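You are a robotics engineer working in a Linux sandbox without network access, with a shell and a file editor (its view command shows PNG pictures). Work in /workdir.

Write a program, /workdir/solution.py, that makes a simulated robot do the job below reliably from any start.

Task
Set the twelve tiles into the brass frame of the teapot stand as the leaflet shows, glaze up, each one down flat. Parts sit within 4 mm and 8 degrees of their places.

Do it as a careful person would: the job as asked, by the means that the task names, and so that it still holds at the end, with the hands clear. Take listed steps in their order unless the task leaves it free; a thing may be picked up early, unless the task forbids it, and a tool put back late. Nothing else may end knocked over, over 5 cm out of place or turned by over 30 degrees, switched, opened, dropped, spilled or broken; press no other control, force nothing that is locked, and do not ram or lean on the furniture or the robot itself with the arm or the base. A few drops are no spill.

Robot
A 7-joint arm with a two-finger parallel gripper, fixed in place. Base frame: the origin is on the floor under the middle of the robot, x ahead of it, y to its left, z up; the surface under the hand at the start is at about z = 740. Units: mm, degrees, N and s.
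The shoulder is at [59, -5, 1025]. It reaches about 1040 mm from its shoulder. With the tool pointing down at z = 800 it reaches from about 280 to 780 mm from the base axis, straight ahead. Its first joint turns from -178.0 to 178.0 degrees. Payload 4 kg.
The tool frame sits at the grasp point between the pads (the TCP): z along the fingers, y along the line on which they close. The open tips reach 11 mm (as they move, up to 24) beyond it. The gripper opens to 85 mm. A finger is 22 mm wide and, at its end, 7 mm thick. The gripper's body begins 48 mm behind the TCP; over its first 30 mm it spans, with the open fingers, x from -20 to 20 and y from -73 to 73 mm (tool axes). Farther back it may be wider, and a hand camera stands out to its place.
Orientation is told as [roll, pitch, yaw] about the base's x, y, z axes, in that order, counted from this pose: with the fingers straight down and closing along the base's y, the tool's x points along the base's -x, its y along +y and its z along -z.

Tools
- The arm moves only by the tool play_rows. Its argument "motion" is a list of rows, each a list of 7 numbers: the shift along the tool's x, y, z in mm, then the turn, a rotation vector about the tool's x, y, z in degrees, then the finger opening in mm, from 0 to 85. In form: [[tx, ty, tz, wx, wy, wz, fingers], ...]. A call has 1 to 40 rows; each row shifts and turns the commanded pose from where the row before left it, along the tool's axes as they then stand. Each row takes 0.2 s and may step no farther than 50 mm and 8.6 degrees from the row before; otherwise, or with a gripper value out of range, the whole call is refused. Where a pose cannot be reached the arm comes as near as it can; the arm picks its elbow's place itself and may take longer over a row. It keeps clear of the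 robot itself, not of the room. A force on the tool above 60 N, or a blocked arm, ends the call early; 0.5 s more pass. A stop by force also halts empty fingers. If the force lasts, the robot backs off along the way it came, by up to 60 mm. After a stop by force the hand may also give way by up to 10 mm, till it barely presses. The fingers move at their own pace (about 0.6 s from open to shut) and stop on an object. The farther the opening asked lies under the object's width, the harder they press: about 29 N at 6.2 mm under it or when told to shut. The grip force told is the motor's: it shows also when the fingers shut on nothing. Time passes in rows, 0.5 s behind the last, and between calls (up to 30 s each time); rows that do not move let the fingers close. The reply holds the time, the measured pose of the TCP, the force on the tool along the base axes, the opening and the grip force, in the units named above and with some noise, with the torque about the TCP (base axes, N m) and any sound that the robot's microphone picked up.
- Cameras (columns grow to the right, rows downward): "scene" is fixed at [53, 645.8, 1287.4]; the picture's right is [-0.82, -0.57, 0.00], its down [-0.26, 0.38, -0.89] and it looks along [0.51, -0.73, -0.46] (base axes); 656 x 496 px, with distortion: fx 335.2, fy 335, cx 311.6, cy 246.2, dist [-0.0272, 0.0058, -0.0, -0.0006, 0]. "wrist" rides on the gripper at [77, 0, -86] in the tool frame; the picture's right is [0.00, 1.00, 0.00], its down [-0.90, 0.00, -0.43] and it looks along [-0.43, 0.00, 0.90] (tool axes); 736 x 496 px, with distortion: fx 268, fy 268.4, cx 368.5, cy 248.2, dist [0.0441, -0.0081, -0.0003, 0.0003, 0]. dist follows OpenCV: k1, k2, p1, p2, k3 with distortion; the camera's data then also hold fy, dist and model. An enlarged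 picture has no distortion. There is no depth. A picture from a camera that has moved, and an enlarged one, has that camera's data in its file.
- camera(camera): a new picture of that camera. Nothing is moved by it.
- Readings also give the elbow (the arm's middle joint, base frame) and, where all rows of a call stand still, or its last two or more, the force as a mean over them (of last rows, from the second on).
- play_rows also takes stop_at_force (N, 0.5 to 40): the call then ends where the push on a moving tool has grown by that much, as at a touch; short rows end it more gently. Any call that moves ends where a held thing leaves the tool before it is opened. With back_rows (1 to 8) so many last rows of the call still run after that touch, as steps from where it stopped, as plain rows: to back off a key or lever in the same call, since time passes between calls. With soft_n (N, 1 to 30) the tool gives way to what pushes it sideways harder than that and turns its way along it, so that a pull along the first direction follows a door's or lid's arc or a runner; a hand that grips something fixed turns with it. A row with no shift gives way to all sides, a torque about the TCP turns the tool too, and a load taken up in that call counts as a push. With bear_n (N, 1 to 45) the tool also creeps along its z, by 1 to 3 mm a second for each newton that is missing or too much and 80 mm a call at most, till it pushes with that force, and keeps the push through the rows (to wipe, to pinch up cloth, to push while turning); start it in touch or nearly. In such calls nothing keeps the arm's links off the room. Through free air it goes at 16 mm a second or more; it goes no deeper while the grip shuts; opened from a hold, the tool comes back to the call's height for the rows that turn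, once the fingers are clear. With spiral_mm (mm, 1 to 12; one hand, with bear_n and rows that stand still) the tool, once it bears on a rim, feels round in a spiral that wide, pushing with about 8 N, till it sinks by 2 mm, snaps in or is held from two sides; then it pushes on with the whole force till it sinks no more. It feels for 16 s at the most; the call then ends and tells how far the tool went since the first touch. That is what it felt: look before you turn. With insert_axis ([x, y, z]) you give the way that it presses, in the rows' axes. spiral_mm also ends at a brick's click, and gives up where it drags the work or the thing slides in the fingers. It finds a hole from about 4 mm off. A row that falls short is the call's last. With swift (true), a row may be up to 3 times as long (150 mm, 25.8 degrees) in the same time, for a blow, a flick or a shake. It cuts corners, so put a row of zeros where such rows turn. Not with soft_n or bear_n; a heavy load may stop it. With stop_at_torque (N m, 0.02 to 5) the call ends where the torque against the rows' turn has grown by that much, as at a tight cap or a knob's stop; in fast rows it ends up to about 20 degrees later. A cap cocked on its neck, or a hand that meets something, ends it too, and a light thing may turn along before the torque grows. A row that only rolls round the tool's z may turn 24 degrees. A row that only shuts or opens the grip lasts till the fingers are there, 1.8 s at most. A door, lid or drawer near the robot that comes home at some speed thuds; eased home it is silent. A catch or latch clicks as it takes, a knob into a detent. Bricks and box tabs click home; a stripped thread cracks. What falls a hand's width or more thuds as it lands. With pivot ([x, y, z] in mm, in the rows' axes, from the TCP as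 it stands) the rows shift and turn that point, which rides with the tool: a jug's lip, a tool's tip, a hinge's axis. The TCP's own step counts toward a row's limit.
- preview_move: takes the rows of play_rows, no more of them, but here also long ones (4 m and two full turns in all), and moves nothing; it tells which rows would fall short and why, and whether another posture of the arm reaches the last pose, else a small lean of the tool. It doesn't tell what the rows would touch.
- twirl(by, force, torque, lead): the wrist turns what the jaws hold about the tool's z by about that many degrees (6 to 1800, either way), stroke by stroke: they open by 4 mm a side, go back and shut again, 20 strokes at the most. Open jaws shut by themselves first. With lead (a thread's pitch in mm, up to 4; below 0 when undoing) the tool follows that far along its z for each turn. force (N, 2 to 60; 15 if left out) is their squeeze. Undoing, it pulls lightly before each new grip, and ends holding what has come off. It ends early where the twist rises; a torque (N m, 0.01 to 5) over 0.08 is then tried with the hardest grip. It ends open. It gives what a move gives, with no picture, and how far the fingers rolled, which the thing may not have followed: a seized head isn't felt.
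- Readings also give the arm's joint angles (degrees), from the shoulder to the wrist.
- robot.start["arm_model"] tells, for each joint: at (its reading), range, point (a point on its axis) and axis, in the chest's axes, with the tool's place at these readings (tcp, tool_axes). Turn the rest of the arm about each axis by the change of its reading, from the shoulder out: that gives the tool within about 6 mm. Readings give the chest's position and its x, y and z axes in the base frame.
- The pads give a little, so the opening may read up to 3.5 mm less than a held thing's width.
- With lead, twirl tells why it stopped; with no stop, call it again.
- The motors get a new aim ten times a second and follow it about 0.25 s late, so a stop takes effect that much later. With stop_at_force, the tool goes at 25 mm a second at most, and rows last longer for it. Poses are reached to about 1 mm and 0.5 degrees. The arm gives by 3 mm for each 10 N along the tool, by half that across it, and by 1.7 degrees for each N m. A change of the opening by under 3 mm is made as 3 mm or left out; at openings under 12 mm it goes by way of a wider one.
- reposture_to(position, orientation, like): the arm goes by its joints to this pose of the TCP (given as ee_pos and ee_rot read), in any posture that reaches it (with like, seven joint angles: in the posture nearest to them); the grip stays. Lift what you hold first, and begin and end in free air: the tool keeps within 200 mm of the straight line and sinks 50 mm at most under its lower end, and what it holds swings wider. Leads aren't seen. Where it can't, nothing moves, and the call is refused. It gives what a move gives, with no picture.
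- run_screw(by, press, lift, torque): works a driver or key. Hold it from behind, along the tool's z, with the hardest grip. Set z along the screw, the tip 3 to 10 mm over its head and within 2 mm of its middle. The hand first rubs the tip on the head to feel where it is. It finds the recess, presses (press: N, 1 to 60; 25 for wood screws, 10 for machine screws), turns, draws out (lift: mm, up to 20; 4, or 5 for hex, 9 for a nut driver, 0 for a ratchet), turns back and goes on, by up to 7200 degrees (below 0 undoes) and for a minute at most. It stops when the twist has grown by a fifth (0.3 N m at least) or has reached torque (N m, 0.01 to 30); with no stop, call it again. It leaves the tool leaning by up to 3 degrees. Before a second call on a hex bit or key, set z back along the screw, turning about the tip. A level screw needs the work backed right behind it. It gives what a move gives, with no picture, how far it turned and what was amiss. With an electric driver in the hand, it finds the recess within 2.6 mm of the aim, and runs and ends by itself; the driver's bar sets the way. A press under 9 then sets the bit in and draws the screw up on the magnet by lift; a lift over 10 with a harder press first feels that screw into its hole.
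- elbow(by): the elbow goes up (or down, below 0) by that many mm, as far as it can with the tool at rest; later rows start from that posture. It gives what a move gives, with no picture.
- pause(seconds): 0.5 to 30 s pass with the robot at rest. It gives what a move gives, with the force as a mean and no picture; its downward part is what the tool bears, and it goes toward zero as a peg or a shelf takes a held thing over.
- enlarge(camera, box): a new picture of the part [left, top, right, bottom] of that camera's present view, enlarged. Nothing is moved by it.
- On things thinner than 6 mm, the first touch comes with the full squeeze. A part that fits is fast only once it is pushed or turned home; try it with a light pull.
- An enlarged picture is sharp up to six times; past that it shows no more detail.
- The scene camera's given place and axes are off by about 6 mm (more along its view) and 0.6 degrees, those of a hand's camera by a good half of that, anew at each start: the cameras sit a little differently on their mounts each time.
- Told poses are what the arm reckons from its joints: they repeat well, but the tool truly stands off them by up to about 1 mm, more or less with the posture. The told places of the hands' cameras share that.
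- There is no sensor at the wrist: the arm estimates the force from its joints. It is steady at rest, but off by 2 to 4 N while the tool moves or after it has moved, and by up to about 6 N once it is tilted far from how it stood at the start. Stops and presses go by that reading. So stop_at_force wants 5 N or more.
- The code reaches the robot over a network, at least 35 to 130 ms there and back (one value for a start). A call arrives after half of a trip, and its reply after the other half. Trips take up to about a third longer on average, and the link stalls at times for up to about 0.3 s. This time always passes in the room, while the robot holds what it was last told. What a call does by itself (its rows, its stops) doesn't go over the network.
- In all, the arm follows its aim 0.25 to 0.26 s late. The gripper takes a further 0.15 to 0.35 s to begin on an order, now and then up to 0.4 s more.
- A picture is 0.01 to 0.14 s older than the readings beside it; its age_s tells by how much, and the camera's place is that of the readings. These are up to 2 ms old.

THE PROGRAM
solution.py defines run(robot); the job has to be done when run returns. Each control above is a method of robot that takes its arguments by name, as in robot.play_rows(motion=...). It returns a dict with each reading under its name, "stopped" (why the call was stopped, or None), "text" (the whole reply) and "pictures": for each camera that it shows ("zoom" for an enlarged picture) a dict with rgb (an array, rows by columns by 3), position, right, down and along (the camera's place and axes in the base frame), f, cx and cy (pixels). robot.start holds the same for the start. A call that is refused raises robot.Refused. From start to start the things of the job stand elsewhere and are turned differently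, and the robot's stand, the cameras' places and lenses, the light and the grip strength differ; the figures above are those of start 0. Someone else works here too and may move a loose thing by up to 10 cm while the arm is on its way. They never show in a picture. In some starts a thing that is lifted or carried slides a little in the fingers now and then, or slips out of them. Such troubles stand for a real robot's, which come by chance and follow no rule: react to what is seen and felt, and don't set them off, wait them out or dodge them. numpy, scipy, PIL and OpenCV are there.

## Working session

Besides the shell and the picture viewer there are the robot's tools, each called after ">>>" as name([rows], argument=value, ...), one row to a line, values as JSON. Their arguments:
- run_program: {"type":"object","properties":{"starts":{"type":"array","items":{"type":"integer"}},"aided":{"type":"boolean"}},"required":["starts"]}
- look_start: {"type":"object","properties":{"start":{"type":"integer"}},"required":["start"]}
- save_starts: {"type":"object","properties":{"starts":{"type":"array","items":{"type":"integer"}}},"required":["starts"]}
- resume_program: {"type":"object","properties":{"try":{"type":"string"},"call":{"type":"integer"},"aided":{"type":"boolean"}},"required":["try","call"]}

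Start 0 reads:
time: 0.0
ee_pos: [491.4, -230.5, 985.6]
ee_rot: [0.0, 0.1, 0.1]
force: [0.1, -0.1, 0.0]
torque: [0.0, 0.02, 0.0]
grip_width: 85.1
finger_force: 0.1
joint angles: [-8.7, 29.0, 31.4, 82.8, -15.3, 72.6, -138.5]
elbow: [262.8, -37.1, 1390.8]
chest position: [0.1, -0.1, 1024.8]
chest axes: [[1.0, 0.0, 0.0], [0.0, 1.0, 0.0], [0.0, 0.0, 1.0]]
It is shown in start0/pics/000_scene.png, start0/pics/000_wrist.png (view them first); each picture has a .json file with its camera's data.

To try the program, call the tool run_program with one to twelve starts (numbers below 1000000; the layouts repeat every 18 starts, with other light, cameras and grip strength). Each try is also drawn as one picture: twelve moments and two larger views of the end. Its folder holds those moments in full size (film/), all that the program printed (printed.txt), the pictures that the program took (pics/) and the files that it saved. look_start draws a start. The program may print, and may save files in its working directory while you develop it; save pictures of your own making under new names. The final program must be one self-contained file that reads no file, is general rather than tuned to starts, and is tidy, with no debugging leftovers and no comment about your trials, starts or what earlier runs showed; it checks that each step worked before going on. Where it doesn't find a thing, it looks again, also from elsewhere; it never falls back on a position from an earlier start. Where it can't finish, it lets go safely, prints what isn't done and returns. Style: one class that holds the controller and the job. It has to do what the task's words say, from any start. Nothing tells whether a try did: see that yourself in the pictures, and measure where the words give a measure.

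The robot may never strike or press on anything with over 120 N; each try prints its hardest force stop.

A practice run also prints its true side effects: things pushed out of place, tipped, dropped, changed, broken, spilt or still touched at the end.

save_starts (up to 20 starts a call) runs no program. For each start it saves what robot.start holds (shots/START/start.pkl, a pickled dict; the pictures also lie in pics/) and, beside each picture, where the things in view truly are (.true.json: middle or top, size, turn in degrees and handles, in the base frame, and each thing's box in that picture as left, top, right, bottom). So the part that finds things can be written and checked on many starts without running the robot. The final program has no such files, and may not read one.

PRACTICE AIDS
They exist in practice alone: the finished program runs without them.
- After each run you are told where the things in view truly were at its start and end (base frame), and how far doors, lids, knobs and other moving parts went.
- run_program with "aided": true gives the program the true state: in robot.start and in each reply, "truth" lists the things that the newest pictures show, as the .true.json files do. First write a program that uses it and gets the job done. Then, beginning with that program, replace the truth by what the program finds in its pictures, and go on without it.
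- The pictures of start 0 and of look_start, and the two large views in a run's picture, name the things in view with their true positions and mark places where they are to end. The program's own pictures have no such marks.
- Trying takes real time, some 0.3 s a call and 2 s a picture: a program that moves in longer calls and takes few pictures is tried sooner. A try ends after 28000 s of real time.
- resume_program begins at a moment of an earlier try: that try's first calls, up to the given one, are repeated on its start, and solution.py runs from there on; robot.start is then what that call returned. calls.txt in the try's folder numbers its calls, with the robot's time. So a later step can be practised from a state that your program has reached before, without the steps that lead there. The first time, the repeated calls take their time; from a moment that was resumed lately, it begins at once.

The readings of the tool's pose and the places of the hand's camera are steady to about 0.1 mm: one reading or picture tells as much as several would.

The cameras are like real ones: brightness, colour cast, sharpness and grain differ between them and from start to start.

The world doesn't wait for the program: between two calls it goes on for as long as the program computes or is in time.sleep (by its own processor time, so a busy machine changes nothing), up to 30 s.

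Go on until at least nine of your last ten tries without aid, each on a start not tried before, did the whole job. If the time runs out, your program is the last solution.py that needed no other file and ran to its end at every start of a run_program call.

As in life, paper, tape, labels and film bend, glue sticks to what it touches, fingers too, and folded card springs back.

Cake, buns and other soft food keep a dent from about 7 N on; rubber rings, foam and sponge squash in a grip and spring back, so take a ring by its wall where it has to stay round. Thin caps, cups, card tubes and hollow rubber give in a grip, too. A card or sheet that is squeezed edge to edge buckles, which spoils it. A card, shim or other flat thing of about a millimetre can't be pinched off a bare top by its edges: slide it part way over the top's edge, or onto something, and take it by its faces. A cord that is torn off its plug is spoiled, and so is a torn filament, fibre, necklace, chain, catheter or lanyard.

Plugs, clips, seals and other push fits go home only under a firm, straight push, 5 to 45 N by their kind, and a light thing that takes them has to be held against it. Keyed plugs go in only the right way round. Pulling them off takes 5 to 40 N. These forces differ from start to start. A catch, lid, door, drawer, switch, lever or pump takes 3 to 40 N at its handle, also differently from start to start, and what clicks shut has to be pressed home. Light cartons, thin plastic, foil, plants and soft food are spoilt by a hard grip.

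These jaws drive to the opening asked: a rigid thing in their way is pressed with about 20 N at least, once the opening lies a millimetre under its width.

```bash
cd /workdir; ls -laR . | head -50; cat start0/pics/*.json; nproc; python3 -V; python3 -c "import numpy, scipy, cv2, PIL; print(numpy.__version__, scipy.__version__, cv2.__version__, PIL.__version__)"
```

```text
.:
total 16
drwxr-xr-x  4 agent agent 4096 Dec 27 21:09 .
drwxr-xr-x 22 root  root  4096 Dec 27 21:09 ..
drwxr-xr-x  2 agent agent 4096 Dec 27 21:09 pics
drwxr-xr-x  3 agent agent 4096 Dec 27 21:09 start0

./pics:
total 8
drwxr-xr-x 2 agent agent 4096 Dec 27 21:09 .
drwxr-xr-x 4 agent agent 4096 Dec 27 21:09 ..

./start0:
total 12
drwxr-xr-x 3 agent agent 4096 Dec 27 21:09 .
drwxr-xr-x 4 agent agent 4096 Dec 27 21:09 ..
drwxr-xr-x 2 agent agent 4096 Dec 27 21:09 pics

./start0/pics:
total 1020
drwxr-xr-x 2 agent agent   4096 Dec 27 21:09 .
drwxr-xr-x 3 agent agent   4096 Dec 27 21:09 ..
-rw-r--r-- 1 agent agent    273 Jan  1  1970 000_scene.json
-rw-r--r-- 1 agent agent 565538 Jan  1  1970 000_scene.png
-rw-r--r-- 1 agent agent    271 Jan  1  1970 000_wrist.json
-rw-r--r-- 1 agent agent 456340 Jan  1  1970 000_wrist.png
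{"position": [53.0, 645.8, 1287.4], "right": [-0.8205, -0.5717, 0.0], "down": [-0.2615, 0.3753, -0.8892], "along": [0.5084, -0.7296, -0.4574], "f": 335.2, "cx": 311.6, "cy": 246.2, "fy": 335.0, "dist": [-0.0272, 0.0058, -0.0, -0.0006, 0], "model": "radial", "age_s": 0.068}{"position": [415.2, -231.2, 1071.6], "right": [-0.0018, 1.0, 0.0007], "down": [0.903, 0.0014, 0.4297], "along": [0.4297, 0.0014, -0.903], "f": 268.0, "cx": 368.5, "cy": 248.2, "fy": 268.4, "dist": [0.0441, -0.0081, -0.0003, 0.0003, 0], "model": "radial", "age_s": 0.045}2
Python 3.13.15
2.3.5 1.16.1 4.12.0 12.3.0
```

View /workdir/start0/pics/000_scene.png

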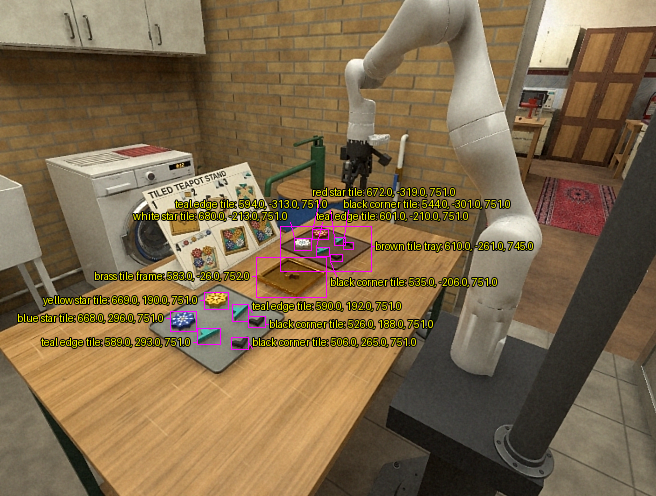

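View /workdir/start0/pics/000_wrist.png

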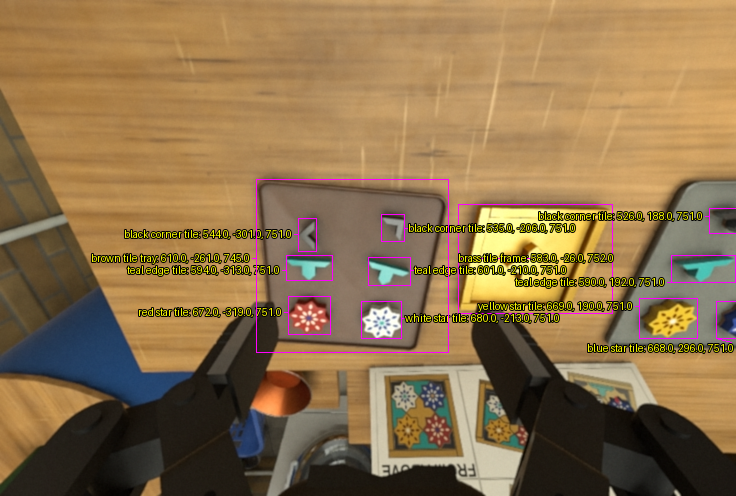

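>>> save_starts(starts=[0,1,2,3,4,5,6,7,8,9,10,11,12,13,14,15,16,17])

```text
shots/0: start.pkl, pics/000_scene.true.json, pics/000_wrist.true.json
shots/1: start.pkl, pics/000_scene.true.json, pics/000_wrist.true.json
shots/2: start.pkl, pics/000_scene.true.json, pics/000_wrist.true.json
shots/3: start.pkl, pics/000_scene.true.json, pics/000_wrist.true.json
shots/4: start.pkl, pics/000_scene.true.json, pics/000_wrist.true.json
shots/5: start.pkl, pics/000_scene.true.json, pics/000_wrist.true.json
shots/6: start.pkl, pics/000_scene.true.json, pics/000_wrist.true.json
shots/7: start.pkl, pics/000_scene.true.json, pics/000_wrist.true.json
shots/8: start.pkl, pics/000_scene.true.json, pics/000_wrist.true.json
shots/9: start.pkl, pics/000_scene.true.json, pics/000_wrist.true.json
shots/10: start.pkl, pics/000_scene.true.json, pics/000_wrist.true.json
shots/11: start.pkl, pics/000_scene.true.json, pics/000_wrist.true.json
shots/12: start.pkl, pics/000_scene.true.json, pics/000_wrist.true.json
shots/13: start.pkl, pics/000_scene.true.json, pics/000_wrist.true.json
shots/14: start.pkl, pics/000_scene.true.json, pics/000_wrist.true.json
shots/15: start.pkl, pics/000_scene.true.json, pics/000_wrist.true.json
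shots/16: start.pkl, pics/000_scene.true.json, pics/000_wrist.true.json
shots/17: start.pkl, pics/000_scene.true.json, pics/000_wrist.true.json
```

>>> look_start(start=1)

```text
time: 0.0
ee_pos: [460.1, 7.1, 1026.5]
ee_rot: [-0.1, 0.0, -0.2]
force: [0.0, 0.0, -0.1]
torque: [0.0, -0.02, -0.01]
grip_width: 85.3
finger_force: 0.0
joint angles: [-43.0, 26.2, -65.2, 92.7, 24.4, 76.9, 154.3]
elbow: [186.1, -130.0, 1405.2]
chest position: [-0.1, 0.1, 1024.8]
chest axes: [[1.0, -0.0004, 0.0], [0.0004, 1.0, 0.0], [0.0, 0.0, 1.0]]
pictures: runs/002_start1/pics/000_scene.png, runs/002_start1/pics/000_wrist.png
```

```bash
cd /workdir; ls -R shots/0 runs; cat shots/0/pics/000_scene.true.json; echo; cat shots/0/pics/000_wrist.true.json; python3 -c "
import pickle
s=pickle.load(open('shots/0/start.pkl','rb'))
for k,v in s.items():
    if k=='pictures':
        for c,p in v.items():
            print(c,{a:(b if a!='rgb' else b.shape) for a,b in p.items()})
    else: print(k,repr(v))
"
```

```text
runs:
002_start1

runs/002_start1:
pics

runs/002_start1/pics:
000_scene.json
000_scene.png
000_wrist.json
000_wrist.png

shots/0:
pics
start.pkl

shots/0/pics:
000_scene.json
000_scene.png
000_scene.true.json
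000_wrist.json
000_wrist.png
000_wrist.true.json
{"time_s": 0.0, "things": [{"name": "brass tile frame", "centre": [583.0, -26.0, 752.0], "size": [150.0, 150.0, 24.0], "yaw": -91.0, "tilt": 0, "foot_top_z": [740.0, 764.0], "box": [256, 257, 326, 297]}, {"name": "black corner tile", "centre": [506.0, 265.0, 751.0], "size": [29.0, 29.0, 15.0], "yaw": -73.0, "tilt": 0, "foot_top_z": [744.0, 759.0], "box": [231, 337, 248, 349]}, {"name": "teal edge tile", "centre": [589.0, 293.0, 751.0], "size": [59.0, 29.0, 15.0], "yaw": -101.0, "tilt": 0, "foot_top_z": [744.0, 759.0], "box": [197, 328, 220, 344]}, {"name": "blue star tile", "centre": [668.0, 296.0, 751.0], "size": [60.0, 60.0, 15.0], "yaw": -97.0, "tilt": 0, "foot_top_z": [744.0, 759.0], "box": [170, 311, 196, 331]}, {"name": "black corner tile", "centre": [535.0, -206.0, 751.0], "size": [29.0, 29.0, 15.0], "yaw": -97.0, "tilt": 0, "foot_top_z": [744.0, 759.0], "box": [330, 254, 342, 261]}, {"name": "teal edge tile", "centre": [601.0, -210.0, 751.0], "size": [59.0, 29.0, 15.0], "yaw": -107.0, "tilt": 0, "foot_top_z": [744.0, 759.0], "box": [316, 247, 329, 256]}, {"name": "white star tile", "centre": [680.0, -213.0, 751.0], "size": [60.0, 60.0, 15.0], "yaw": -104.0, "tilt": 0, "foot_top_z": [744.0, 759.0], "box": [294, 238, 311, 250]}, {"name": "black corner tile", "centre": [526.0, 188.0, 751.0], "size": [29.0, 29.0, 15.0], "yaw": -82.0, "tilt": 0, "foot_top_z": [744.0, 759.0], "box": [248, 316, 265, 327]}, {"name": "teal edge tile", "centre": [590.0, 192.0, 751.0], "size": [59.0, 29.0, 15.0], "yaw": -81.0, "tilt": 0, "foot_top_z": [744.0, 759.0], "box": [232, 304, 248, 321]}, {"name": "yellow star tile", "centre": [669.0, 190.0, 751.0], "size": [60.0, 60.0, 15.0], "yaw": -78.0, "tilt": 0, "foot_top_z": [744.0, 759.0], "box":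 [204, 292, 228, 309]}, {"name": "black corner tile", "centre": [544.0, -301.0, 751.0], "size": [29.0, 29.0, 15.0], "yaw": 41.0, "tilt": 0, "foot_top_z": [744.0, 759.0], "box": [343, 242, 353, 249]}, {"name": "teal edge tile", "centre": [594.0, -313.0, 751.0], "size": [59.0, 29.0, 15.0], "yaw": -93.0, "tilt": 0, "foot_top_z": [744.0, 759.0], "box": [334, 237, 345, 245]}, {"name": "red star tile", "centre": [672.0, -319.0, 751.0], "size": [60.0, 60.0, 15.0], "yaw": -102.0, "tilt": 0, "foot_top_z": [744.0, 759.0], "box": [312, 229, 328, 239]}, {"name": "brown tile tray", "centre": [610.0, -261.0, 745.0], "size": [230.0, 250.0, 11.0], "yaw": -94.0, "tilt": 0, "foot_top_z": [740.0, 751.0], "box": [280, 226, 371, 271]}]}
{"time_s": 0.0, "things": [{"name": "brass tile frame", "centre": [583.0, -26.0, 752.0], "size": [150.0, 150.0, 24.0], "yaw": -91.0, "tilt": 0, "foot_top_z": [740.0, 764.0], "box": [458, 204, 612, 313]}, {"name": "black corner tile", "centre": [506.0, 265.0, 751.0], "size": [29.0, 29.0, 15.0], "yaw": -73.0, "tilt": 0, "foot_top_z": [744.0, 759.0]}, {"name": "teal edge tile", "centre": [589.0, 293.0, 751.0], "size": [59.0, 29.0, 15.0], "yaw": -101.0, "tilt": 0, "foot_top_z": [744.0, 759.0]}, {"name": "blue star tile", "centre": [668.0, 296.0, 751.0], "size": [60.0, 60.0, 15.0], "yaw": -97.0, "tilt": 0, "foot_top_z": [744.0, 759.0], "box": [716, 301, 746, 338]}, {"name": "black corner tile", "centre": [535.0, -206.0, 751.0], "size": [29.0, 29.0, 15.0], "yaw": -97.0, "tilt": 0, "foot_top_z": [744.0, 759.0], "box": [381, 214, 404, 241]}, {"name": "teal edge tile", "centre": [601.0, -210.0, 751.0], "size": [59.0, 29.0, 15.0], "yaw": -107.0, "tilt": 0, "foot_top_z": [744.0, 759.0], "box": [368, 257, 410, 285]}, {"name": "white star tile", "centre": [680.0, -213.0,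 751.0], "size": [60.0, 60.0, 15.0], "yaw": -104.0, "tilt": 0, "foot_top_z": [744.0, 759.0], "box": [361, 301, 401, 338]}, {"name": "black corner tile", "centre": [526.0, 188.0, 751.0], "size": [29.0, 29.0, 15.0], "yaw": -82.0, "tilt": 0, "foot_top_z": [744.0, 759.0], "box": [709, 208, 746, 233]}, {"name": "teal edge tile", "centre": [590.0, 192.0, 751.0], "size": [59.0, 29.0, 15.0], "yaw": -81.0, "tilt": 0, "foot_top_z": [744.0, 759.0], "box": [671, 255, 735, 282]}, {"name": "yellow star tile", "centre": [669.0, 190.0, 751.0], "size": [60.0, 60.0, 15.0], "yaw": -78.0, "tilt": 0, "foot_top_z": [744.0, 759.0], "box": [639, 298, 697, 338]}, {"name": "black corner tile", "centre": [544.0, -301.0, 751.0], "size": [29.0, 29.0, 15.0], "yaw": 41.0, "tilt": 0, "foot_top_z": [744.0, 759.0], "box": [298, 218, 316, 251]}, {"name": "teal edge tile", "centre": [594.0, -313.0, 751.0], "size": [59.0, 29.0, 15.0], "yaw": -93.0, "tilt": 0, "foot_top_z": [744.0, 759.0], "box": [286, 255, 332, 280]}, {"name": "red star tile", "centre": [672.0, -319.0, 751.0], "size": [60.0, 60.0, 15.0], "yaw": -102.0, "tilt": 0, "foot_top_z": [744.0, 759.0], "box": [288, 296, 330, 334]}, {"name": "brown tile tray", "centre": [610.0, -261.0, 745.0], "size": [230.0, 250.0, 11.0], "yaw": -94.0, "tilt": 0, "foot_top_z": [740.0, 751.0], "box": [256, 179, 448, 352]}]}stopped None
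text 'time: 0.0\nee_pos: [491.4, -230.5, 985.6]\nee_rot: [0.0, 0.1, 0.1]\nforce: [0.1, -0.1, 0.0]\ntorque: [0.0, 0.02, 0.0]\ngrip_width: 85.1\nfinger_force: 0.1\njoint angles: [-8.7, 29.0, 31.4, 82.8, -15.3, 72.6, -138.5]\nelbow: [262.8, -37.1, 1390.8]\nchest position: [0.1, -0.1, 1024.8]\nchest axes: [[1.0, 0.0, 0.0], [0.0, 1.0, 0.0], [0.0, 0.0, 1.0]]'
time 0.0
ee_pos [491.4, -230.5, 985.6]
ee_rot [0.0, 0.1, 0.1]
force [0.1, -0.1, 0.0]
torque [0.0, 0.02, 0.0]
grip_width 85.1
finger_force 0.1
joint angles [-8.7, 29.0, 31.4, 82.8, -15.3, 72.6, -138.5]
elbow [262.8, -37.1, 1390.8]
chest position [0.1, -0.1, 1024.8]
chest axes [[1.0, 0.0, 0.0], [0.0, 1.0, 0.0], [0.0, 0.0, 1.0]]
scene {'position': array([  53. ,  645.8, 1287.4]), 'right': array([-0.8205, -0.5717,  0.    ]), 'down': array([-0.2615,  0.3753, -0.8892]), 'along': array([ 0.5084, -0.7296, -0.4574]), 'f': 335.2, 'cx': 311.6, 'cy': 246.2, 'fy': 335.0, 'dist': array([-0.0272,  0.0058, -0.    , -0.0006,  0.    ]), 'model': 'radial', 'age_s': 0.068, 'rgb': (496, 656, 3)}
wrist {'position': array([ 415.2, -231.2, 1071.6]), 'right': array([-1.8e-03,  1.0e+00,  7.0e-04]), 'down': array([0.903 , 0.0014, 0.4297]), 'along': array([ 0.4297,  0.0014, -0.903 ]), 'f': 268.0, 'cx': 368.5, 'cy': 248.2, 'fy': 268.4, 'dist': array([ 0.0441, -0.0081, -0.0003,  0.0003,  0.    ]), 'model': 'radial', 'age_s': 0.045, 'rgb': (496, 736, 3)}
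arm_model {'at': [-8.69, 28.96, 31.36, 82.8, -15.28, 72.59, -138.46], 'range': [[-175.0, 175.0], [-126.0, 126.0], [-175.0, 175.0], [2.0, 145.0], [-175.0, 175.0], [-117.0, 117.0], [-175.0, 175.0]], 'point': [[60.0, 0.0, -128.4], [59.2, -5.3, 0.0], [158.9, -27.0, 184.1], [263.3, -37.5, 366.5], [416.0, -164.2, 302.3], [491.8, -231.0, 270.4], [491.6, -230.7, 103.0]], 'axis': [[0.0, 0.0, 1.0], [0.1511, 0.9885, 0.0], [-0.4787, 0.0732, -0.8749], [0.5792, 0.7752, -0.252], [-0.7146, 0.6316, 0.3006], [0.6621, 0.7494, -0.0006], [0.0016, -0.0005, 1.0]], 'slides': [False, False, False, False, False, False, False], 'tcp': [491.4, -230.7, -39.1], 'tool_axes': [[-1.0, -0.0013, 0.0016], [-0.0013, 1.0, 0.0005], [-0.0016, 0.0005, -1.0]]}
```

View /workdir/runs/002_start1/pics/000_scene.png

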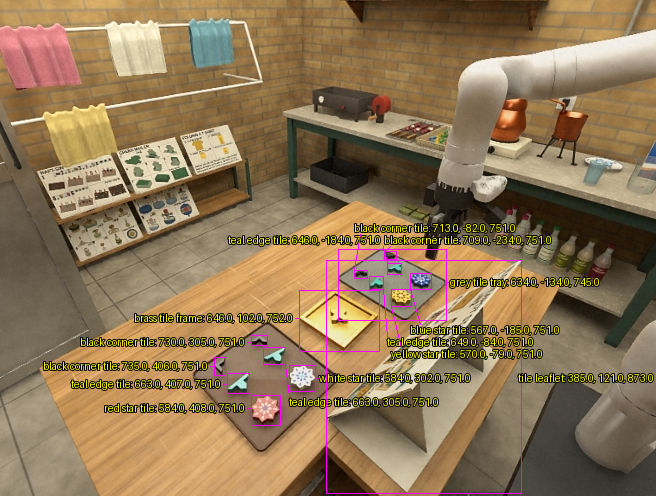

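View /workdir/runs/002_start1/pics/000_wrist.png

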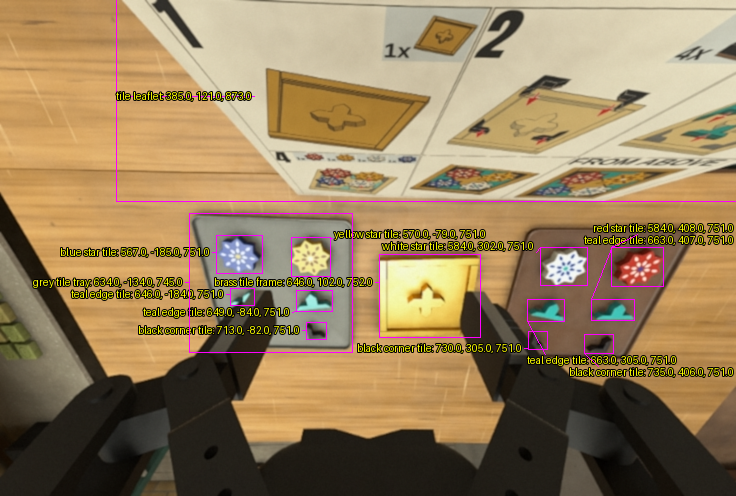

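```bash
cd /workdir; cat > survey.py <<'E'
import json,pickle,numpy as np,cv2
ims=[];iw=[]
for s in range(18):
    st=pickle.load(open(f'shots/{s}/start.pkl','rb'))
    th={}
    for c in ('scene','wrist'):
        for t in json.load(open(f'shots/{s}/pics/000_{c}.true.json'))['things']:
            th[(t['name'],tuple(t['centre']))]=t
    print('== start',s,st['ee_pos'],st['ee_rot'],st['joint angles'],'cam',st['pictures']['scene']['position'],st['pictures']['scene']['f'],st['pictures']['scene']['rgb'].shape,st['pictures']['wrist']['f'],st['pictures']['wrist']['rgb'].shape, 'chest',st['chest position'])
    for k,t in sorted(th.items()):
        print('   ',t['name'],t['centre'],t['size'],t['yaw'],t['tilt'],t['foot_top_z'])
    ims.append(cv2.resize(st['pictures']['scene']['rgb'],(656,496)));iw.append(cv2.resize(st['pictures']['wrist']['rgb'],(656,442)))
import os;os.makedirs('my',exist_ok=True)
for n,L in (('scene',ims),('wrist',iw)):
    for k in range(2):
        M=np.vstack([np.hstack(L[9*k+3*r:9*k+3*r+3]) for r in range(3)])
        cv2.imwrite(f'my/all_{n}{k}.png',M[...,::-1])
E
python3 survey.py | grep -v -E "corner|edge"
```

```text
== start 0 [491.4, -230.5, 985.6] [0.0, 0.1, 0.1] [-8.7, 29.0, 31.4, 82.8, -15.3, 72.6, -138.5] cam [  53.   645.8 1287.4] 335.2 (496, 656, 3) 268.0 (496, 736, 3) chest [0.1, -0.1, 1024.8]
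    blue star tile [668.0, 296.0, 751.0] [60.0, 60.0, 15.0] -97.0 0 [744.0, 759.0]
    brass tile frame [583.0, -26.0, 752.0] [150.0, 150.0, 24.0] -91.0 0 [740.0, 764.0]
    brown tile tray [610.0, -261.0, 745.0] [230.0, 250.0, 11.0] -94.0 0 [740.0, 751.0]
    red star tile [672.0, -319.0, 751.0] [60.0, 60.0, 15.0] -102.0 0 [744.0, 759.0]
    white star tile [680.0, -213.0, 751.0] [60.0, 60.0, 15.0] -104.0 0 [744.0, 759.0]
    yellow star tile [669.0, 190.0, 751.0] [60.0, 60.0, 15.0] -78.0 0 [744.0, 759.0]
== start 1 [460.1, 7.1, 1026.5] [-0.1, 0.0, -0.2] [-43.0, 26.2, -65.2, 92.7, 24.4, 76.9, 154.3] cam [ 223.3  646.5 1446.7] 354.9 (496, 656, 3) 268.0 (496, 736, 3) chest [-0.1, 0.1, 1024.8]
    blue star tile [567.0, -185.0, 751.0] [60.0, 60.0, 15.0] 81.0 0 [744.0, 759.0]
    brass tile frame [646.0, 102.0, 752.0] [150.0, 150.0, 24.0] 92.0 0 [740.0, 764.0]
    grey tile tray [634.0, -134.0, 745.0] [230.0, 250.0, 11.0] 88.0 0 [740.0, 751.0]
    red star tile [584.0, 408.0, 751.0] [60.0, 60.0, 15.0] 82.0 0 [744.0, 759.0]
    tile leaflet [385.0, 121.0, 873.0] [420.0, 193.0, 265.0] 89.0 0 [740.0, 1005.0]
    white star tile [584.0, 302.0, 751.0] [60.0, 60.0, 15.0] 80.0 0 [744.0, 759.0]
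    yellow star tile [570.0, -79.0, 751.0] [60.0, 60.0, 15.0] 100.0 0 [744.0, 759.0]
== start 2 [322.3, 322.8, 1039.2] [0.0, 0.1, 0.0] [45.6, 15.8, -6.7, 89.3, 1.8, 75.1, 127.5] cam [  53.6 -497.  1446.5] 342.5 (496, 656, 3) 268.0 (496, 736, 3) chest [0.0, -0.1, 1024.8]
    blue star tile [584.0, -138.0, 751.0] [60.0, 60.0, 15.0] 83.0 0 [744.0, 759.0]
    brass tile frame [602.0, 169.0, 752.0] [150.0, 150.0, 24.0] 76.0 0 [740.0, 764.0]
    red star tile [603.0, 459.0, 751.0] [60.0, 60.0, 15.0] 78.0 0 [744.0, 759.0]
    tile leaflet [382.0, 164.0, 873.0] [420.0, 193.0, 265.0] 91.0 0 [740.0, 1005.0]
    white star tile [596.0, 353.0, 751.0] [60.0, 60.0, 15.0] 77.0 0 [744.0, 759.0]
    yellow star tile [584.0, -32.0, 751.0] [60.0, 60.0, 15.0] 102.0 0 [744.0, 759.0]
== start 3 [437.9, 142.2, 1073.9] [0.0, 0.0, 0.0] [-22.3, 23.6, -63.7, 85.2, 21.1, 84.2, 138.4] cam [  53.9  648.6 1445.9] 331.7 (496, 656, 3) 268.0 (496, 736, 3) chest [0.3, 0.1, 1024.8]
    blue star tile [584.0, -138.0, 751.0] [60.0, 60.0, 15.0] 83.0 0 [744.0, 759.0]
    brass tile frame [624.0, 167.0, 752.0] [150.0, 150.0, 24.0] -66.0 0 [740.0, 764.0]
    red star tile [584.0, 458.0, 751.0] [60.0, 60.0, 15.0] 82.0 0 [744.0, 759.0]
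    tile leaflet [388.0, 117.0, 873.0] [420.0, 193.0, 265.0] 92.0 0 [740.0, 1005.0]
    white star tile [584.0, 352.0, 751.0] [60.0, 60.0, 15.0] 80.0 0 [744.0, 759.0]
    yellow star tile [584.0, -32.0, 751.0] [60.0, 60.0, 15.0] 102.0 0 [744.0, 759.0]
== start 4 [522.7, -160.6, 1032.2] [0.0, 0.0, -0.1] [6.0, 28.8, 42.1, 77.0, -19.1, 81.3, -144.6] cam [ 403.9  497.8 1286.2] 268.5 (496, 656, 3) 268.0 (496, 736, 3) chest [0.1, 0.1, 1024.9]
    blue star tile [573.0, -196.0, 751.0] [60.0, 60.0, 15.0] 83.0 0 [744.0, 759.0]
    brass tile frame [645.0, 109.0, 752.0] [150.0, 150.0, 24.0] 88.0 0 [740.0, 764.0]
    grey tile tray [638.0, -143.0, 745.0] [230.0, 250.0, 11.0] 91.0 0 [740.0, 751.0]
    red star tile [566.0, 399.0, 751.0] [60.0, 60.0, 15.0] 85.0 0 [744.0, 759.0]
    tile leaflet [382.0, 116.0, 873.0] [420.0, 193.0, 265.0] 92.0 0 [740.0, 1005.0]
    white star tile [571.0, 293.0, 751.0] [60.0, 60.0, 15.0] 83.0 0 [744.0, 759.0]
    yellow star tile [572.0, -90.0, 751.0] [60.0, 60.0, 15.0] 102.0 0 [744.0, 759.0]
== start 5 [307.1, 342.3, 981.1] [0.0, 0.0, -0.1] [53.4, 19.0, -0.8, 95.9, 0.3, 65.1, 125.7] cam [ 400.4 -644.8 1287.4] 349.2 (496, 656, 3) 268.0 (496, 736, 3) chest [-0.1, 0.1, 1024.7]
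    blue star tile [584.0, -138.0, 751.0] [60.0, 60.0, 15.0] 83.0 0 [744.0, 759.0]
    brass tile frame [618.0, 161.0, 752.0] [150.0, 150.0, 24.0] 96.0 0 [740.0, 764.0]
    brown tile tray [650.0, 405.0, 745.0] [230.0, 250.0, 11.0] 90.0 0 [740.0, 751.0]
    red star tile [584.0, 458.0, 751.0] [60.0, 60.0, 15.0] 82.0 0 [744.0, 759.0]
    tile leaflet [389.0, 161.0, 873.0] [420.0, 193.0, 265.0] 85.0 0 [740.0, 1005.0]
    white star tile [584.0, 352.0, 751.0] [60.0, 60.0, 15.0] 80.0 0 [744.0, 759.0]
    yellow star tile [584.0, -32.0, 751.0] [60.0, 60.0, 15.0] 102.0 0 [744.0, 759.0]
== start 6 [483.0, -249.3, 1026.4] [-0.1, 0.0, 0.0] [-9.1, 28.0, 35.4, 77.5, -16.0, 79.5, -135.8] cam [  50.8 -646.9 1445.1] 300.3 (496, 656, 3) 268.0 (496, 736, 3) chest [-0.2, 0.0, 1024.8]
    blue star tile [584.0, -188.0, 751.0] [60.0, 60.0, 15.0] 83.0 0 [744.0, 759.0]
    brass tile frame [637.0, 119.0, 752.0] [150.0, 150.0, 24.0] 180.0 0 [740.0, 764.0]
    grey tile tray [650.0, -135.0, 745.0] [230.0, 250.0, 11.0] 90.0 0 [740.0, 751.0]
    red star tile [584.0, 408.0, 751.0] [60.0, 60.0, 15.0] 82.0 0 [744.0, 759.0]
    tile leaflet [385.0, 134.0, 873.0] [420.0, 193.0, 265.0] 96.0 0 [740.0, 1005.0]
    white star tile [584.0, 302.0, 751.0] [60.0, 60.0, 15.0] 80.0 0 [744.0, 759.0]
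    yellow star tile [584.0, -82.0, 751.0] [60.0, 60.0, 15.0] 102.0 0 [744.0, 759.0]
== start 7 [284.6, 361.1, 1085.2] [0.0, 0.0, -0.1] [57.3, 15.6, -0.9, 80.9, 0.3, 83.5, 121.7] cam [ 400.8  646.1 1285.7] 295.2 (496, 656, 3) 268.0 (496, 736, 3) chest [0.0, -0.2, 1024.8]
    blue star tile [582.0, -144.0, 751.0] [60.0, 60.0, 15.0] 82.0 0 [744.0, 759.0]
    brass tile frame [670.0, 184.0, 752.0] [150.0, 150.0, 24.0] 82.0 0 [740.0, 764.0]
    red star tile [584.0, 458.0, 751.0] [60.0, 60.0, 15.0] 82.0 0 [744.0, 759.0]
    tile leaflet [390.0, 97.0, 873.0] [420.0, 193.0, 265.0] 91.0 0 [740.0, 1005.0]
    white star tile [584.0, 352.0, 751.0] [60.0, 60.0, 15.0] 80.0 0 [744.0, 759.0]
    yellow star tile [584.0, -38.0, 751.0] [60.0, 60.0, 15.0] 101.0 0 [744.0, 759.0]
== start 8 [425.3, 147.7, 1079.1] [0.1, -0.1, 0.0] [-17.5, 18.5, -54.3, 86.2, 15.0, 82.9, 142.9] cam [  52.8  646.3 1286.5] 332.2 (496, 656, 3) 268.0 (496, 736, 3) chest [0.0, -0.1, 1025.0]
    blue star tile [673.0, 306.0, 751.0] [60.0, 60.0, 15.0] -95.0 0 [744.0, 759.0]
    brass tile frame [619.0, -21.0, 752.0] [150.0, 150.0, 24.0] -87.0 0 [740.0, 764.0]
    grey tile tray [609.0, 250.0, 745.0] [230.0, 250.0, 11.0] -88.0 0 [740.0, 751.0]
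    red star tile [666.0, -308.0, 751.0] [60.0, 60.0, 15.0] -98.0 0 [744.0, 759.0]
    white star tile [666.0, -202.0, 751.0] [60.0, 60.0, 15.0] -100.0 0 [744.0, 759.0]
    yellow star tile [677.0, 200.0, 751.0] [60.0, 60.0, 15.0] -76.0 0 [744.0, 759.0]
== start 9 [463.2, 284.0, 1019.0] [0.0, 0.0, -0.1] [26.7, 27.3, -13.6, 76.6, 6.4, 76.8, 139.7] cam [ 403.1 -646.4 1286.6] 299.7 (496, 656, 3) 268.0 (496, 736, 3) chest [0.2, 0.2, 1024.9]
    blue star tile [584.0, -238.0, 751.0] [60.0, 60.0, 15.0] 83.0 0 [744.0, 759.0]
    brass tile frame [629.0, 83.0, 752.0] [150.0, 150.0, 24.0] 96.0 0 [740.0, 764.0]
    brown tile tray [650.0, 305.0, 745.0] [230.0, 250.0, 11.0] 90.0 0 [740.0, 751.0]
    red star tile [584.0, 358.0, 751.0] [60.0, 60.0, 15.0] 82.0 0 [744.0, 759.0]
    tile leaflet [372.0, 57.0, 873.0] [420.0, 193.0, 265.0] 91.0 0 [740.0, 1005.0]
    white star tile [584.0, 252.0, 751.0] [60.0, 60.0, 15.0] 80.0 0 [744.0, 759.0]
    yellow star tile [584.0, -132.0, 751.0] [60.0, 60.0, 15.0] 102.0 0 [744.0, 759.0]
== start 10 [489.0, 153.6, 1030.7] [0.0, 0.1, 0.0] [-11.4, 28.9, -50.1, 81.9, 22.1, 79.5, 140.8] cam [ 400.1 -645.7 1446.1] 363.7 (496, 656, 3) 268.0 (496, 736, 3) chest [-0.1, 0.1, 1024.8]
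    blue star tile [584.0, -138.0, 751.0] [60.0, 60.0, 15.0] 83.0 0 [744.0, 759.0]
    brass tile frame [624.0, 163.0, 752.0] [150.0, 150.0, 24.0] 111.0 0 [740.0, 764.0]
    brown tile tray [643.0, 404.0, 745.0] [230.0, 250.0, 11.0] 91.0 0 [740.0, 751.0]
    grey tile tray [650.0, -85.0, 745.0] [230.0, 250.0, 11.0] 90.0 0 [740.0, 751.0]
    red star tile [576.0, 455.0, 751.0] [60.0, 60.0, 15.0] 83.0 0 [744.0, 759.0]
    tile leaflet [385.0, 181.0, 873.0] [420.0, 193.0, 265.0] 91.0 0 [740.0, 1005.0]
    white star tile [578.0, 349.0, 751.0] [60.0, 60.0, 15.0] 82.0 0 [744.0, 759.0]
    yellow star tile [584.0, -32.0, 751.0] [60.0, 60.0, 15.0] 102.0 0 [744.0, 759.0]
== start 11 [323.8, 368.9, 1031.6] [0.1, 0.0, 0.0] [55.4, 20.6, 1.6, 83.7, -0.6, 75.6, 126.3] cam [ 400.4  647.1 1284.9] 272.8 (496, 656, 3) 268.0 (496, 736, 3) chest [-0.1, -0.1, 1024.8]Traceback (most recent call last):
  File "/workdir/survey.py", line 11, in <module>
    print('   ',t['name'],t['centre'],t['size'],t['yaw'],t['tilt'],t['foot_top_z'])
                                      ~^^^^^^^^
KeyError: 'size'
```

```bash
cd /workdir; sed -i "s/print('   ',t\['name'\].*/print('   ',t['name'],t['centre'],t.get('size'),t.get('yaw'),t.get('tilt'),t.get('foot_top_z'), {a:b for a,b in t.items() if a not in ('name','centre','size','yaw','tilt','foot_top_z','box')} or '')/" survey.py; python3 survey.py | grep -v -E "corner|edge" | sed -n '/start 11/,$p'
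```

```text
== start 11 [323.8, 368.9, 1031.6] [0.1, 0.0, 0.0] [55.4, 20.6, 1.6, 83.7, -0.6, 75.6, 126.3] cam [ 400.4  647.1 1284.9] 272.8 (496, 656, 3) 268.0 (496, 736, 3) chest [-0.1, -0.1, 1024.8]
    barrel pump handle [223.0, 778.0, 1001.0] None None None None {'handles': [[280.0, 625.0, 1015.0]], 'moves': 'turns', 'axis': [-1.0, 0.0, 0.0], 'pivot': [180.0, 940.0, 990.0], 'now': -0.0, 'shut_open': [0.0, 40.0]}
    blue star tile [578.0, -249.0, 751.0] [60.0, 60.0, 15.0] 86.0 0 [744.0, 759.0] 
    brass tile frame [626.0, 52.0, 752.0] [150.0, 150.0, 24.0] 163.0 0 [740.0, 764.0] 
    brown tile tray [654.0, 296.0, 745.0] [230.0, 250.0, 11.0] 96.0 0 [740.0, 751.0] 
    red star tile [583.0, 342.0, 751.0] [60.0, 60.0, 15.0] 88.0 0 [744.0, 759.0] 
    tile leaflet [372.0, 40.0, 873.0] [420.0, 193.0, 265.0] 90.0 0 [740.0, 1005.0] 
    white star tile [594.0, 236.0, 751.0] [60.0, 60.0, 15.0] 86.0 0 [744.0, 759.0] 
    yellow star tile [572.0, -143.0, 751.0] [60.0, 60.0, 15.0] 105.0 0 [744.0, 759.0] 
== start 12 [544.3, 6.2, 1012.5] [0.0, 0.0, 0.0] [-36.6, 47.7, -80.3, 78.2, 46.9, 90.9, 141.8] cam [ 225.1 -498.  1288. ] 269.0 (496, 656, 3) 268.0 (496, 736, 3) chest [-0.1, -0.0, 1025.0]
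    blue star tile [582.0, -206.0, 751.0] [60.0, 60.0, 15.0] 85.0 0 [744.0, 759.0] 
    brass tile frame [606.0, 109.0, 752.0] [150.0, 150.0, 24.0] 164.0 0 [740.0, 764.0] 
    brown tile tray [637.0, 348.0, 745.0] [230.0, 250.0, 11.0] 93.0 0 [740.0, 751.0] 
    grey tile tray [646.0, -150.0, 745.0] [230.0, 250.0, 11.0] 93.0 0 [740.0, 751.0] 
    red star tile [568.0, 397.0, 751.0] [60.0, 60.0, 15.0] 85.0 0 [744.0, 759.0] 
    tile leaflet [378.0, 122.0, 873.0] [420.0, 193.0, 265.0] 92.0 0 [740.0, 1005.0] 
    white star tile [574.0, 291.0, 751.0] [60.0, 60.0, 15.0] 84.0 0 [744.0, 759.0] 
    yellow star tile [577.0, -100.0, 751.0] [60.0, 60.0, 15.0] 104.0 0 [744.0, 759.0] 
== start 13 [443.6, -153.2, 1046.5] [0.1, 0.0, 0.0] [15.6, 18.7, 51.8, 90.4, -15.0, 78.2, -142.1] cam [  54.1 -646.2 1288.1] 351.5 (496, 656, 3) 268.0 (496, 736, 3) chest [0.0, 0.3, 1024.6]
    blue star tile [584.0, -138.0, 751.0] [60.0, 60.0, 15.0] 83.0 0 [744.0, 759.0] 
    brass tile frame [689.0, 174.0, 752.0] [150.0, 150.0, 24.0] 91.0 0 [740.0, 764.0] 
    grey tile tray [650.0, -85.0, 745.0] [230.0, 250.0, 11.0] 90.0 0 [740.0, 751.0] 
    red star tile [576.0, 445.0, 751.0] [60.0, 60.0, 15.0] 86.0 0 [744.0, 759.0] 
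    tile leaflet [375.0, 142.0, 873.0] [420.0, 193.0, 265.0] 88.0 0 [740.0, 1005.0] 
    white star tile [583.0, 339.0, 751.0] [60.0, 60.0, 15.0] 84.0 0 [744.0, 759.0] 
    yellow star tile [584.0, -32.0, 751.0] [60.0, 60.0, 15.0] 102.0 0 [744.0, 759.0] 
== start 14 [446.6, -309.3, 1060.2] [0.1, 0.0, 0.0] [-24.3, 26.4, 24.5, 71.2, -10.7, 84.6, -132.5] cam [ 223.4  497.5 1446. ] 299.6 (496, 656, 3) 268.0 (496, 736, 3) chest [-0.1, -0.1, 1024.8]
    blue star tile [571.0, -201.0, 751.0] [60.0, 60.0, 15.0] 77.0 0 [744.0, 759.0] 
    brass tile frame [623.0, 104.0, 752.0] [150.0, 150.0, 24.0] 75.0 0 [740.0, 764.0] 
    grey tile tray [642.0, -154.0, 745.0] [230.0, 250.0, 11.0] 85.0 0 [740.0, 751.0] 
    red star tile [584.0, 408.0, 751.0] [60.0, 60.0, 15.0] 82.0 0 [744.0, 759.0] 
    white star tile [584.0, 302.0, 751.0] [60.0, 60.0, 15.0] 80.0 0 [744.0, 759.0] 
    yellow star tile [581.0, -96.0, 751.0] [60.0, 60.0, 15.0] 96.0 0 [744.0, 759.0] 
== start 15 [456.3, -55.0, 1044.1] [0.0, 0.0, 0.0] [120.2, -48.3, 77.3, 93.2, 47.3, 97.3, 138.9] cam [ 222.6  646.5 1446.1] 358.1 (496, 656, 3) 268.0 (496, 736, 3) chest [0.1, -0.1, 1024.8]
    blue star tile [584.0, -210.0, 751.0] [60.0, 60.0, 15.0] 82.0 0 [744.0, 759.0] 
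    brass tile frame [615.0, 102.0, 752.0] [150.0, 150.0, 24.0] -23.0 0 [740.0, 764.0] 
    grey tile tray [650.0, -157.0, 745.0] [230.0, 250.0, 11.0] 90.0 0 [740.0, 751.0] 
    red star tile [610.0, 423.0, 751.0] [60.0, 60.0, 15.0] 74.0 0 [744.0, 759.0] 
    tile leaflet [374.0, 84.0, 873.0] [420.0, 193.0, 265.0] 87.0 0 [740.0, 1005.0] 
    white star tile [595.0, 318.0, 751.0] [60.0, 60.0, 15.0] 73.0 0 [744.0, 759.0] 
    yellow star tile [584.0, -104.0, 751.0] [60.0, 60.0, 15.0] 101.0 0 [744.0, 759.0] 
== start 16 [446.1, -166.5, 1052.3] [-0.1, 0.0, 0.2] [9.3, 18.4, 45.5, 88.0, -13.2, 79.1, -142.6] cam [ 222.7  646.1 1286.5] 322.2 (496, 656, 3) 268.0 (496, 736, 3) chest [0.1, 0.1, 1024.9]
    blue star tile [584.0, -238.0, 751.0] [60.0, 60.0, 15.0] 83.0 0 [744.0, 759.0] 
    brass tile frame [628.0, 50.0, 752.0] [150.0, 150.0, 24.0] -8.0 0 [740.0, 764.0] 
    grey tile tray [650.0, -185.0, 745.0] [230.0, 250.0, 11.0] 90.0 0 [740.0, 751.0] 
    red star tile [580.0, 361.0, 751.0] [60.0, 60.0, 15.0] 79.0 0 [744.0, 759.0] 
    tile leaflet [375.0, 21.0, 873.0] [420.0, 193.0, 265.0] 91.0 0 [740.0, 1005.0] 
    white star tile [574.0, 255.0, 751.0] [60.0, 60.0, 15.0] 77.0 0 [744.0, 759.0] 
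    yellow star tile [584.0, -132.0, 751.0] [60.0, 60.0, 15.0] 102.0 0 [744.0, 759.0] 
== start 17 [541.6, -45.4, 1017.5] [-0.1, 0.0, -0.1] [20.8, 28.7, 42.8, 80.3, -19.4, 78.5, -157.7] cam [  52.7 -496.3 1286.3] 277.0 (496, 656, 3) 268.0 (496, 736, 3) chest [0.0, 0.0, 1024.7]
    blue star tile [676.0, 308.0, 751.0] [60.0, 60.0, 15.0] -99.0 0 [744.0, 759.0] 
    brass tile frame [645.0, 9.0, 752.0] [150.0, 150.0, 24.0] -84.0 0 [740.0, 764.0] 
    brown tile tray [612.0, -248.0, 745.0] [230.0, 250.0, 11.0] -88.0 0 [740.0, 751.0] 
    grey tile tray [608.0, 257.0, 745.0] [230.0, 250.0, 11.0] -91.0 0 [740.0, 751.0] 
    red star tile [681.0, -299.0, 751.0] [60.0, 60.0, 15.0] -95.0 0 [744.0, 759.0] 
    tile leaflet [870.0, -2.0, 873.0] [420.0, 193.0, 265.0] -87.0 0 [740.0, 1005.0] 
    white star tile [676.0, -193.0, 751.0] [60.0, 60.0, 15.0] -97.0 0 [744.0, 759.0] 
    yellow star tile [673.0, 202.0, 751.0] [60.0, 60.0, 15.0] -80.0 0 [744.0, 759.0] 
```

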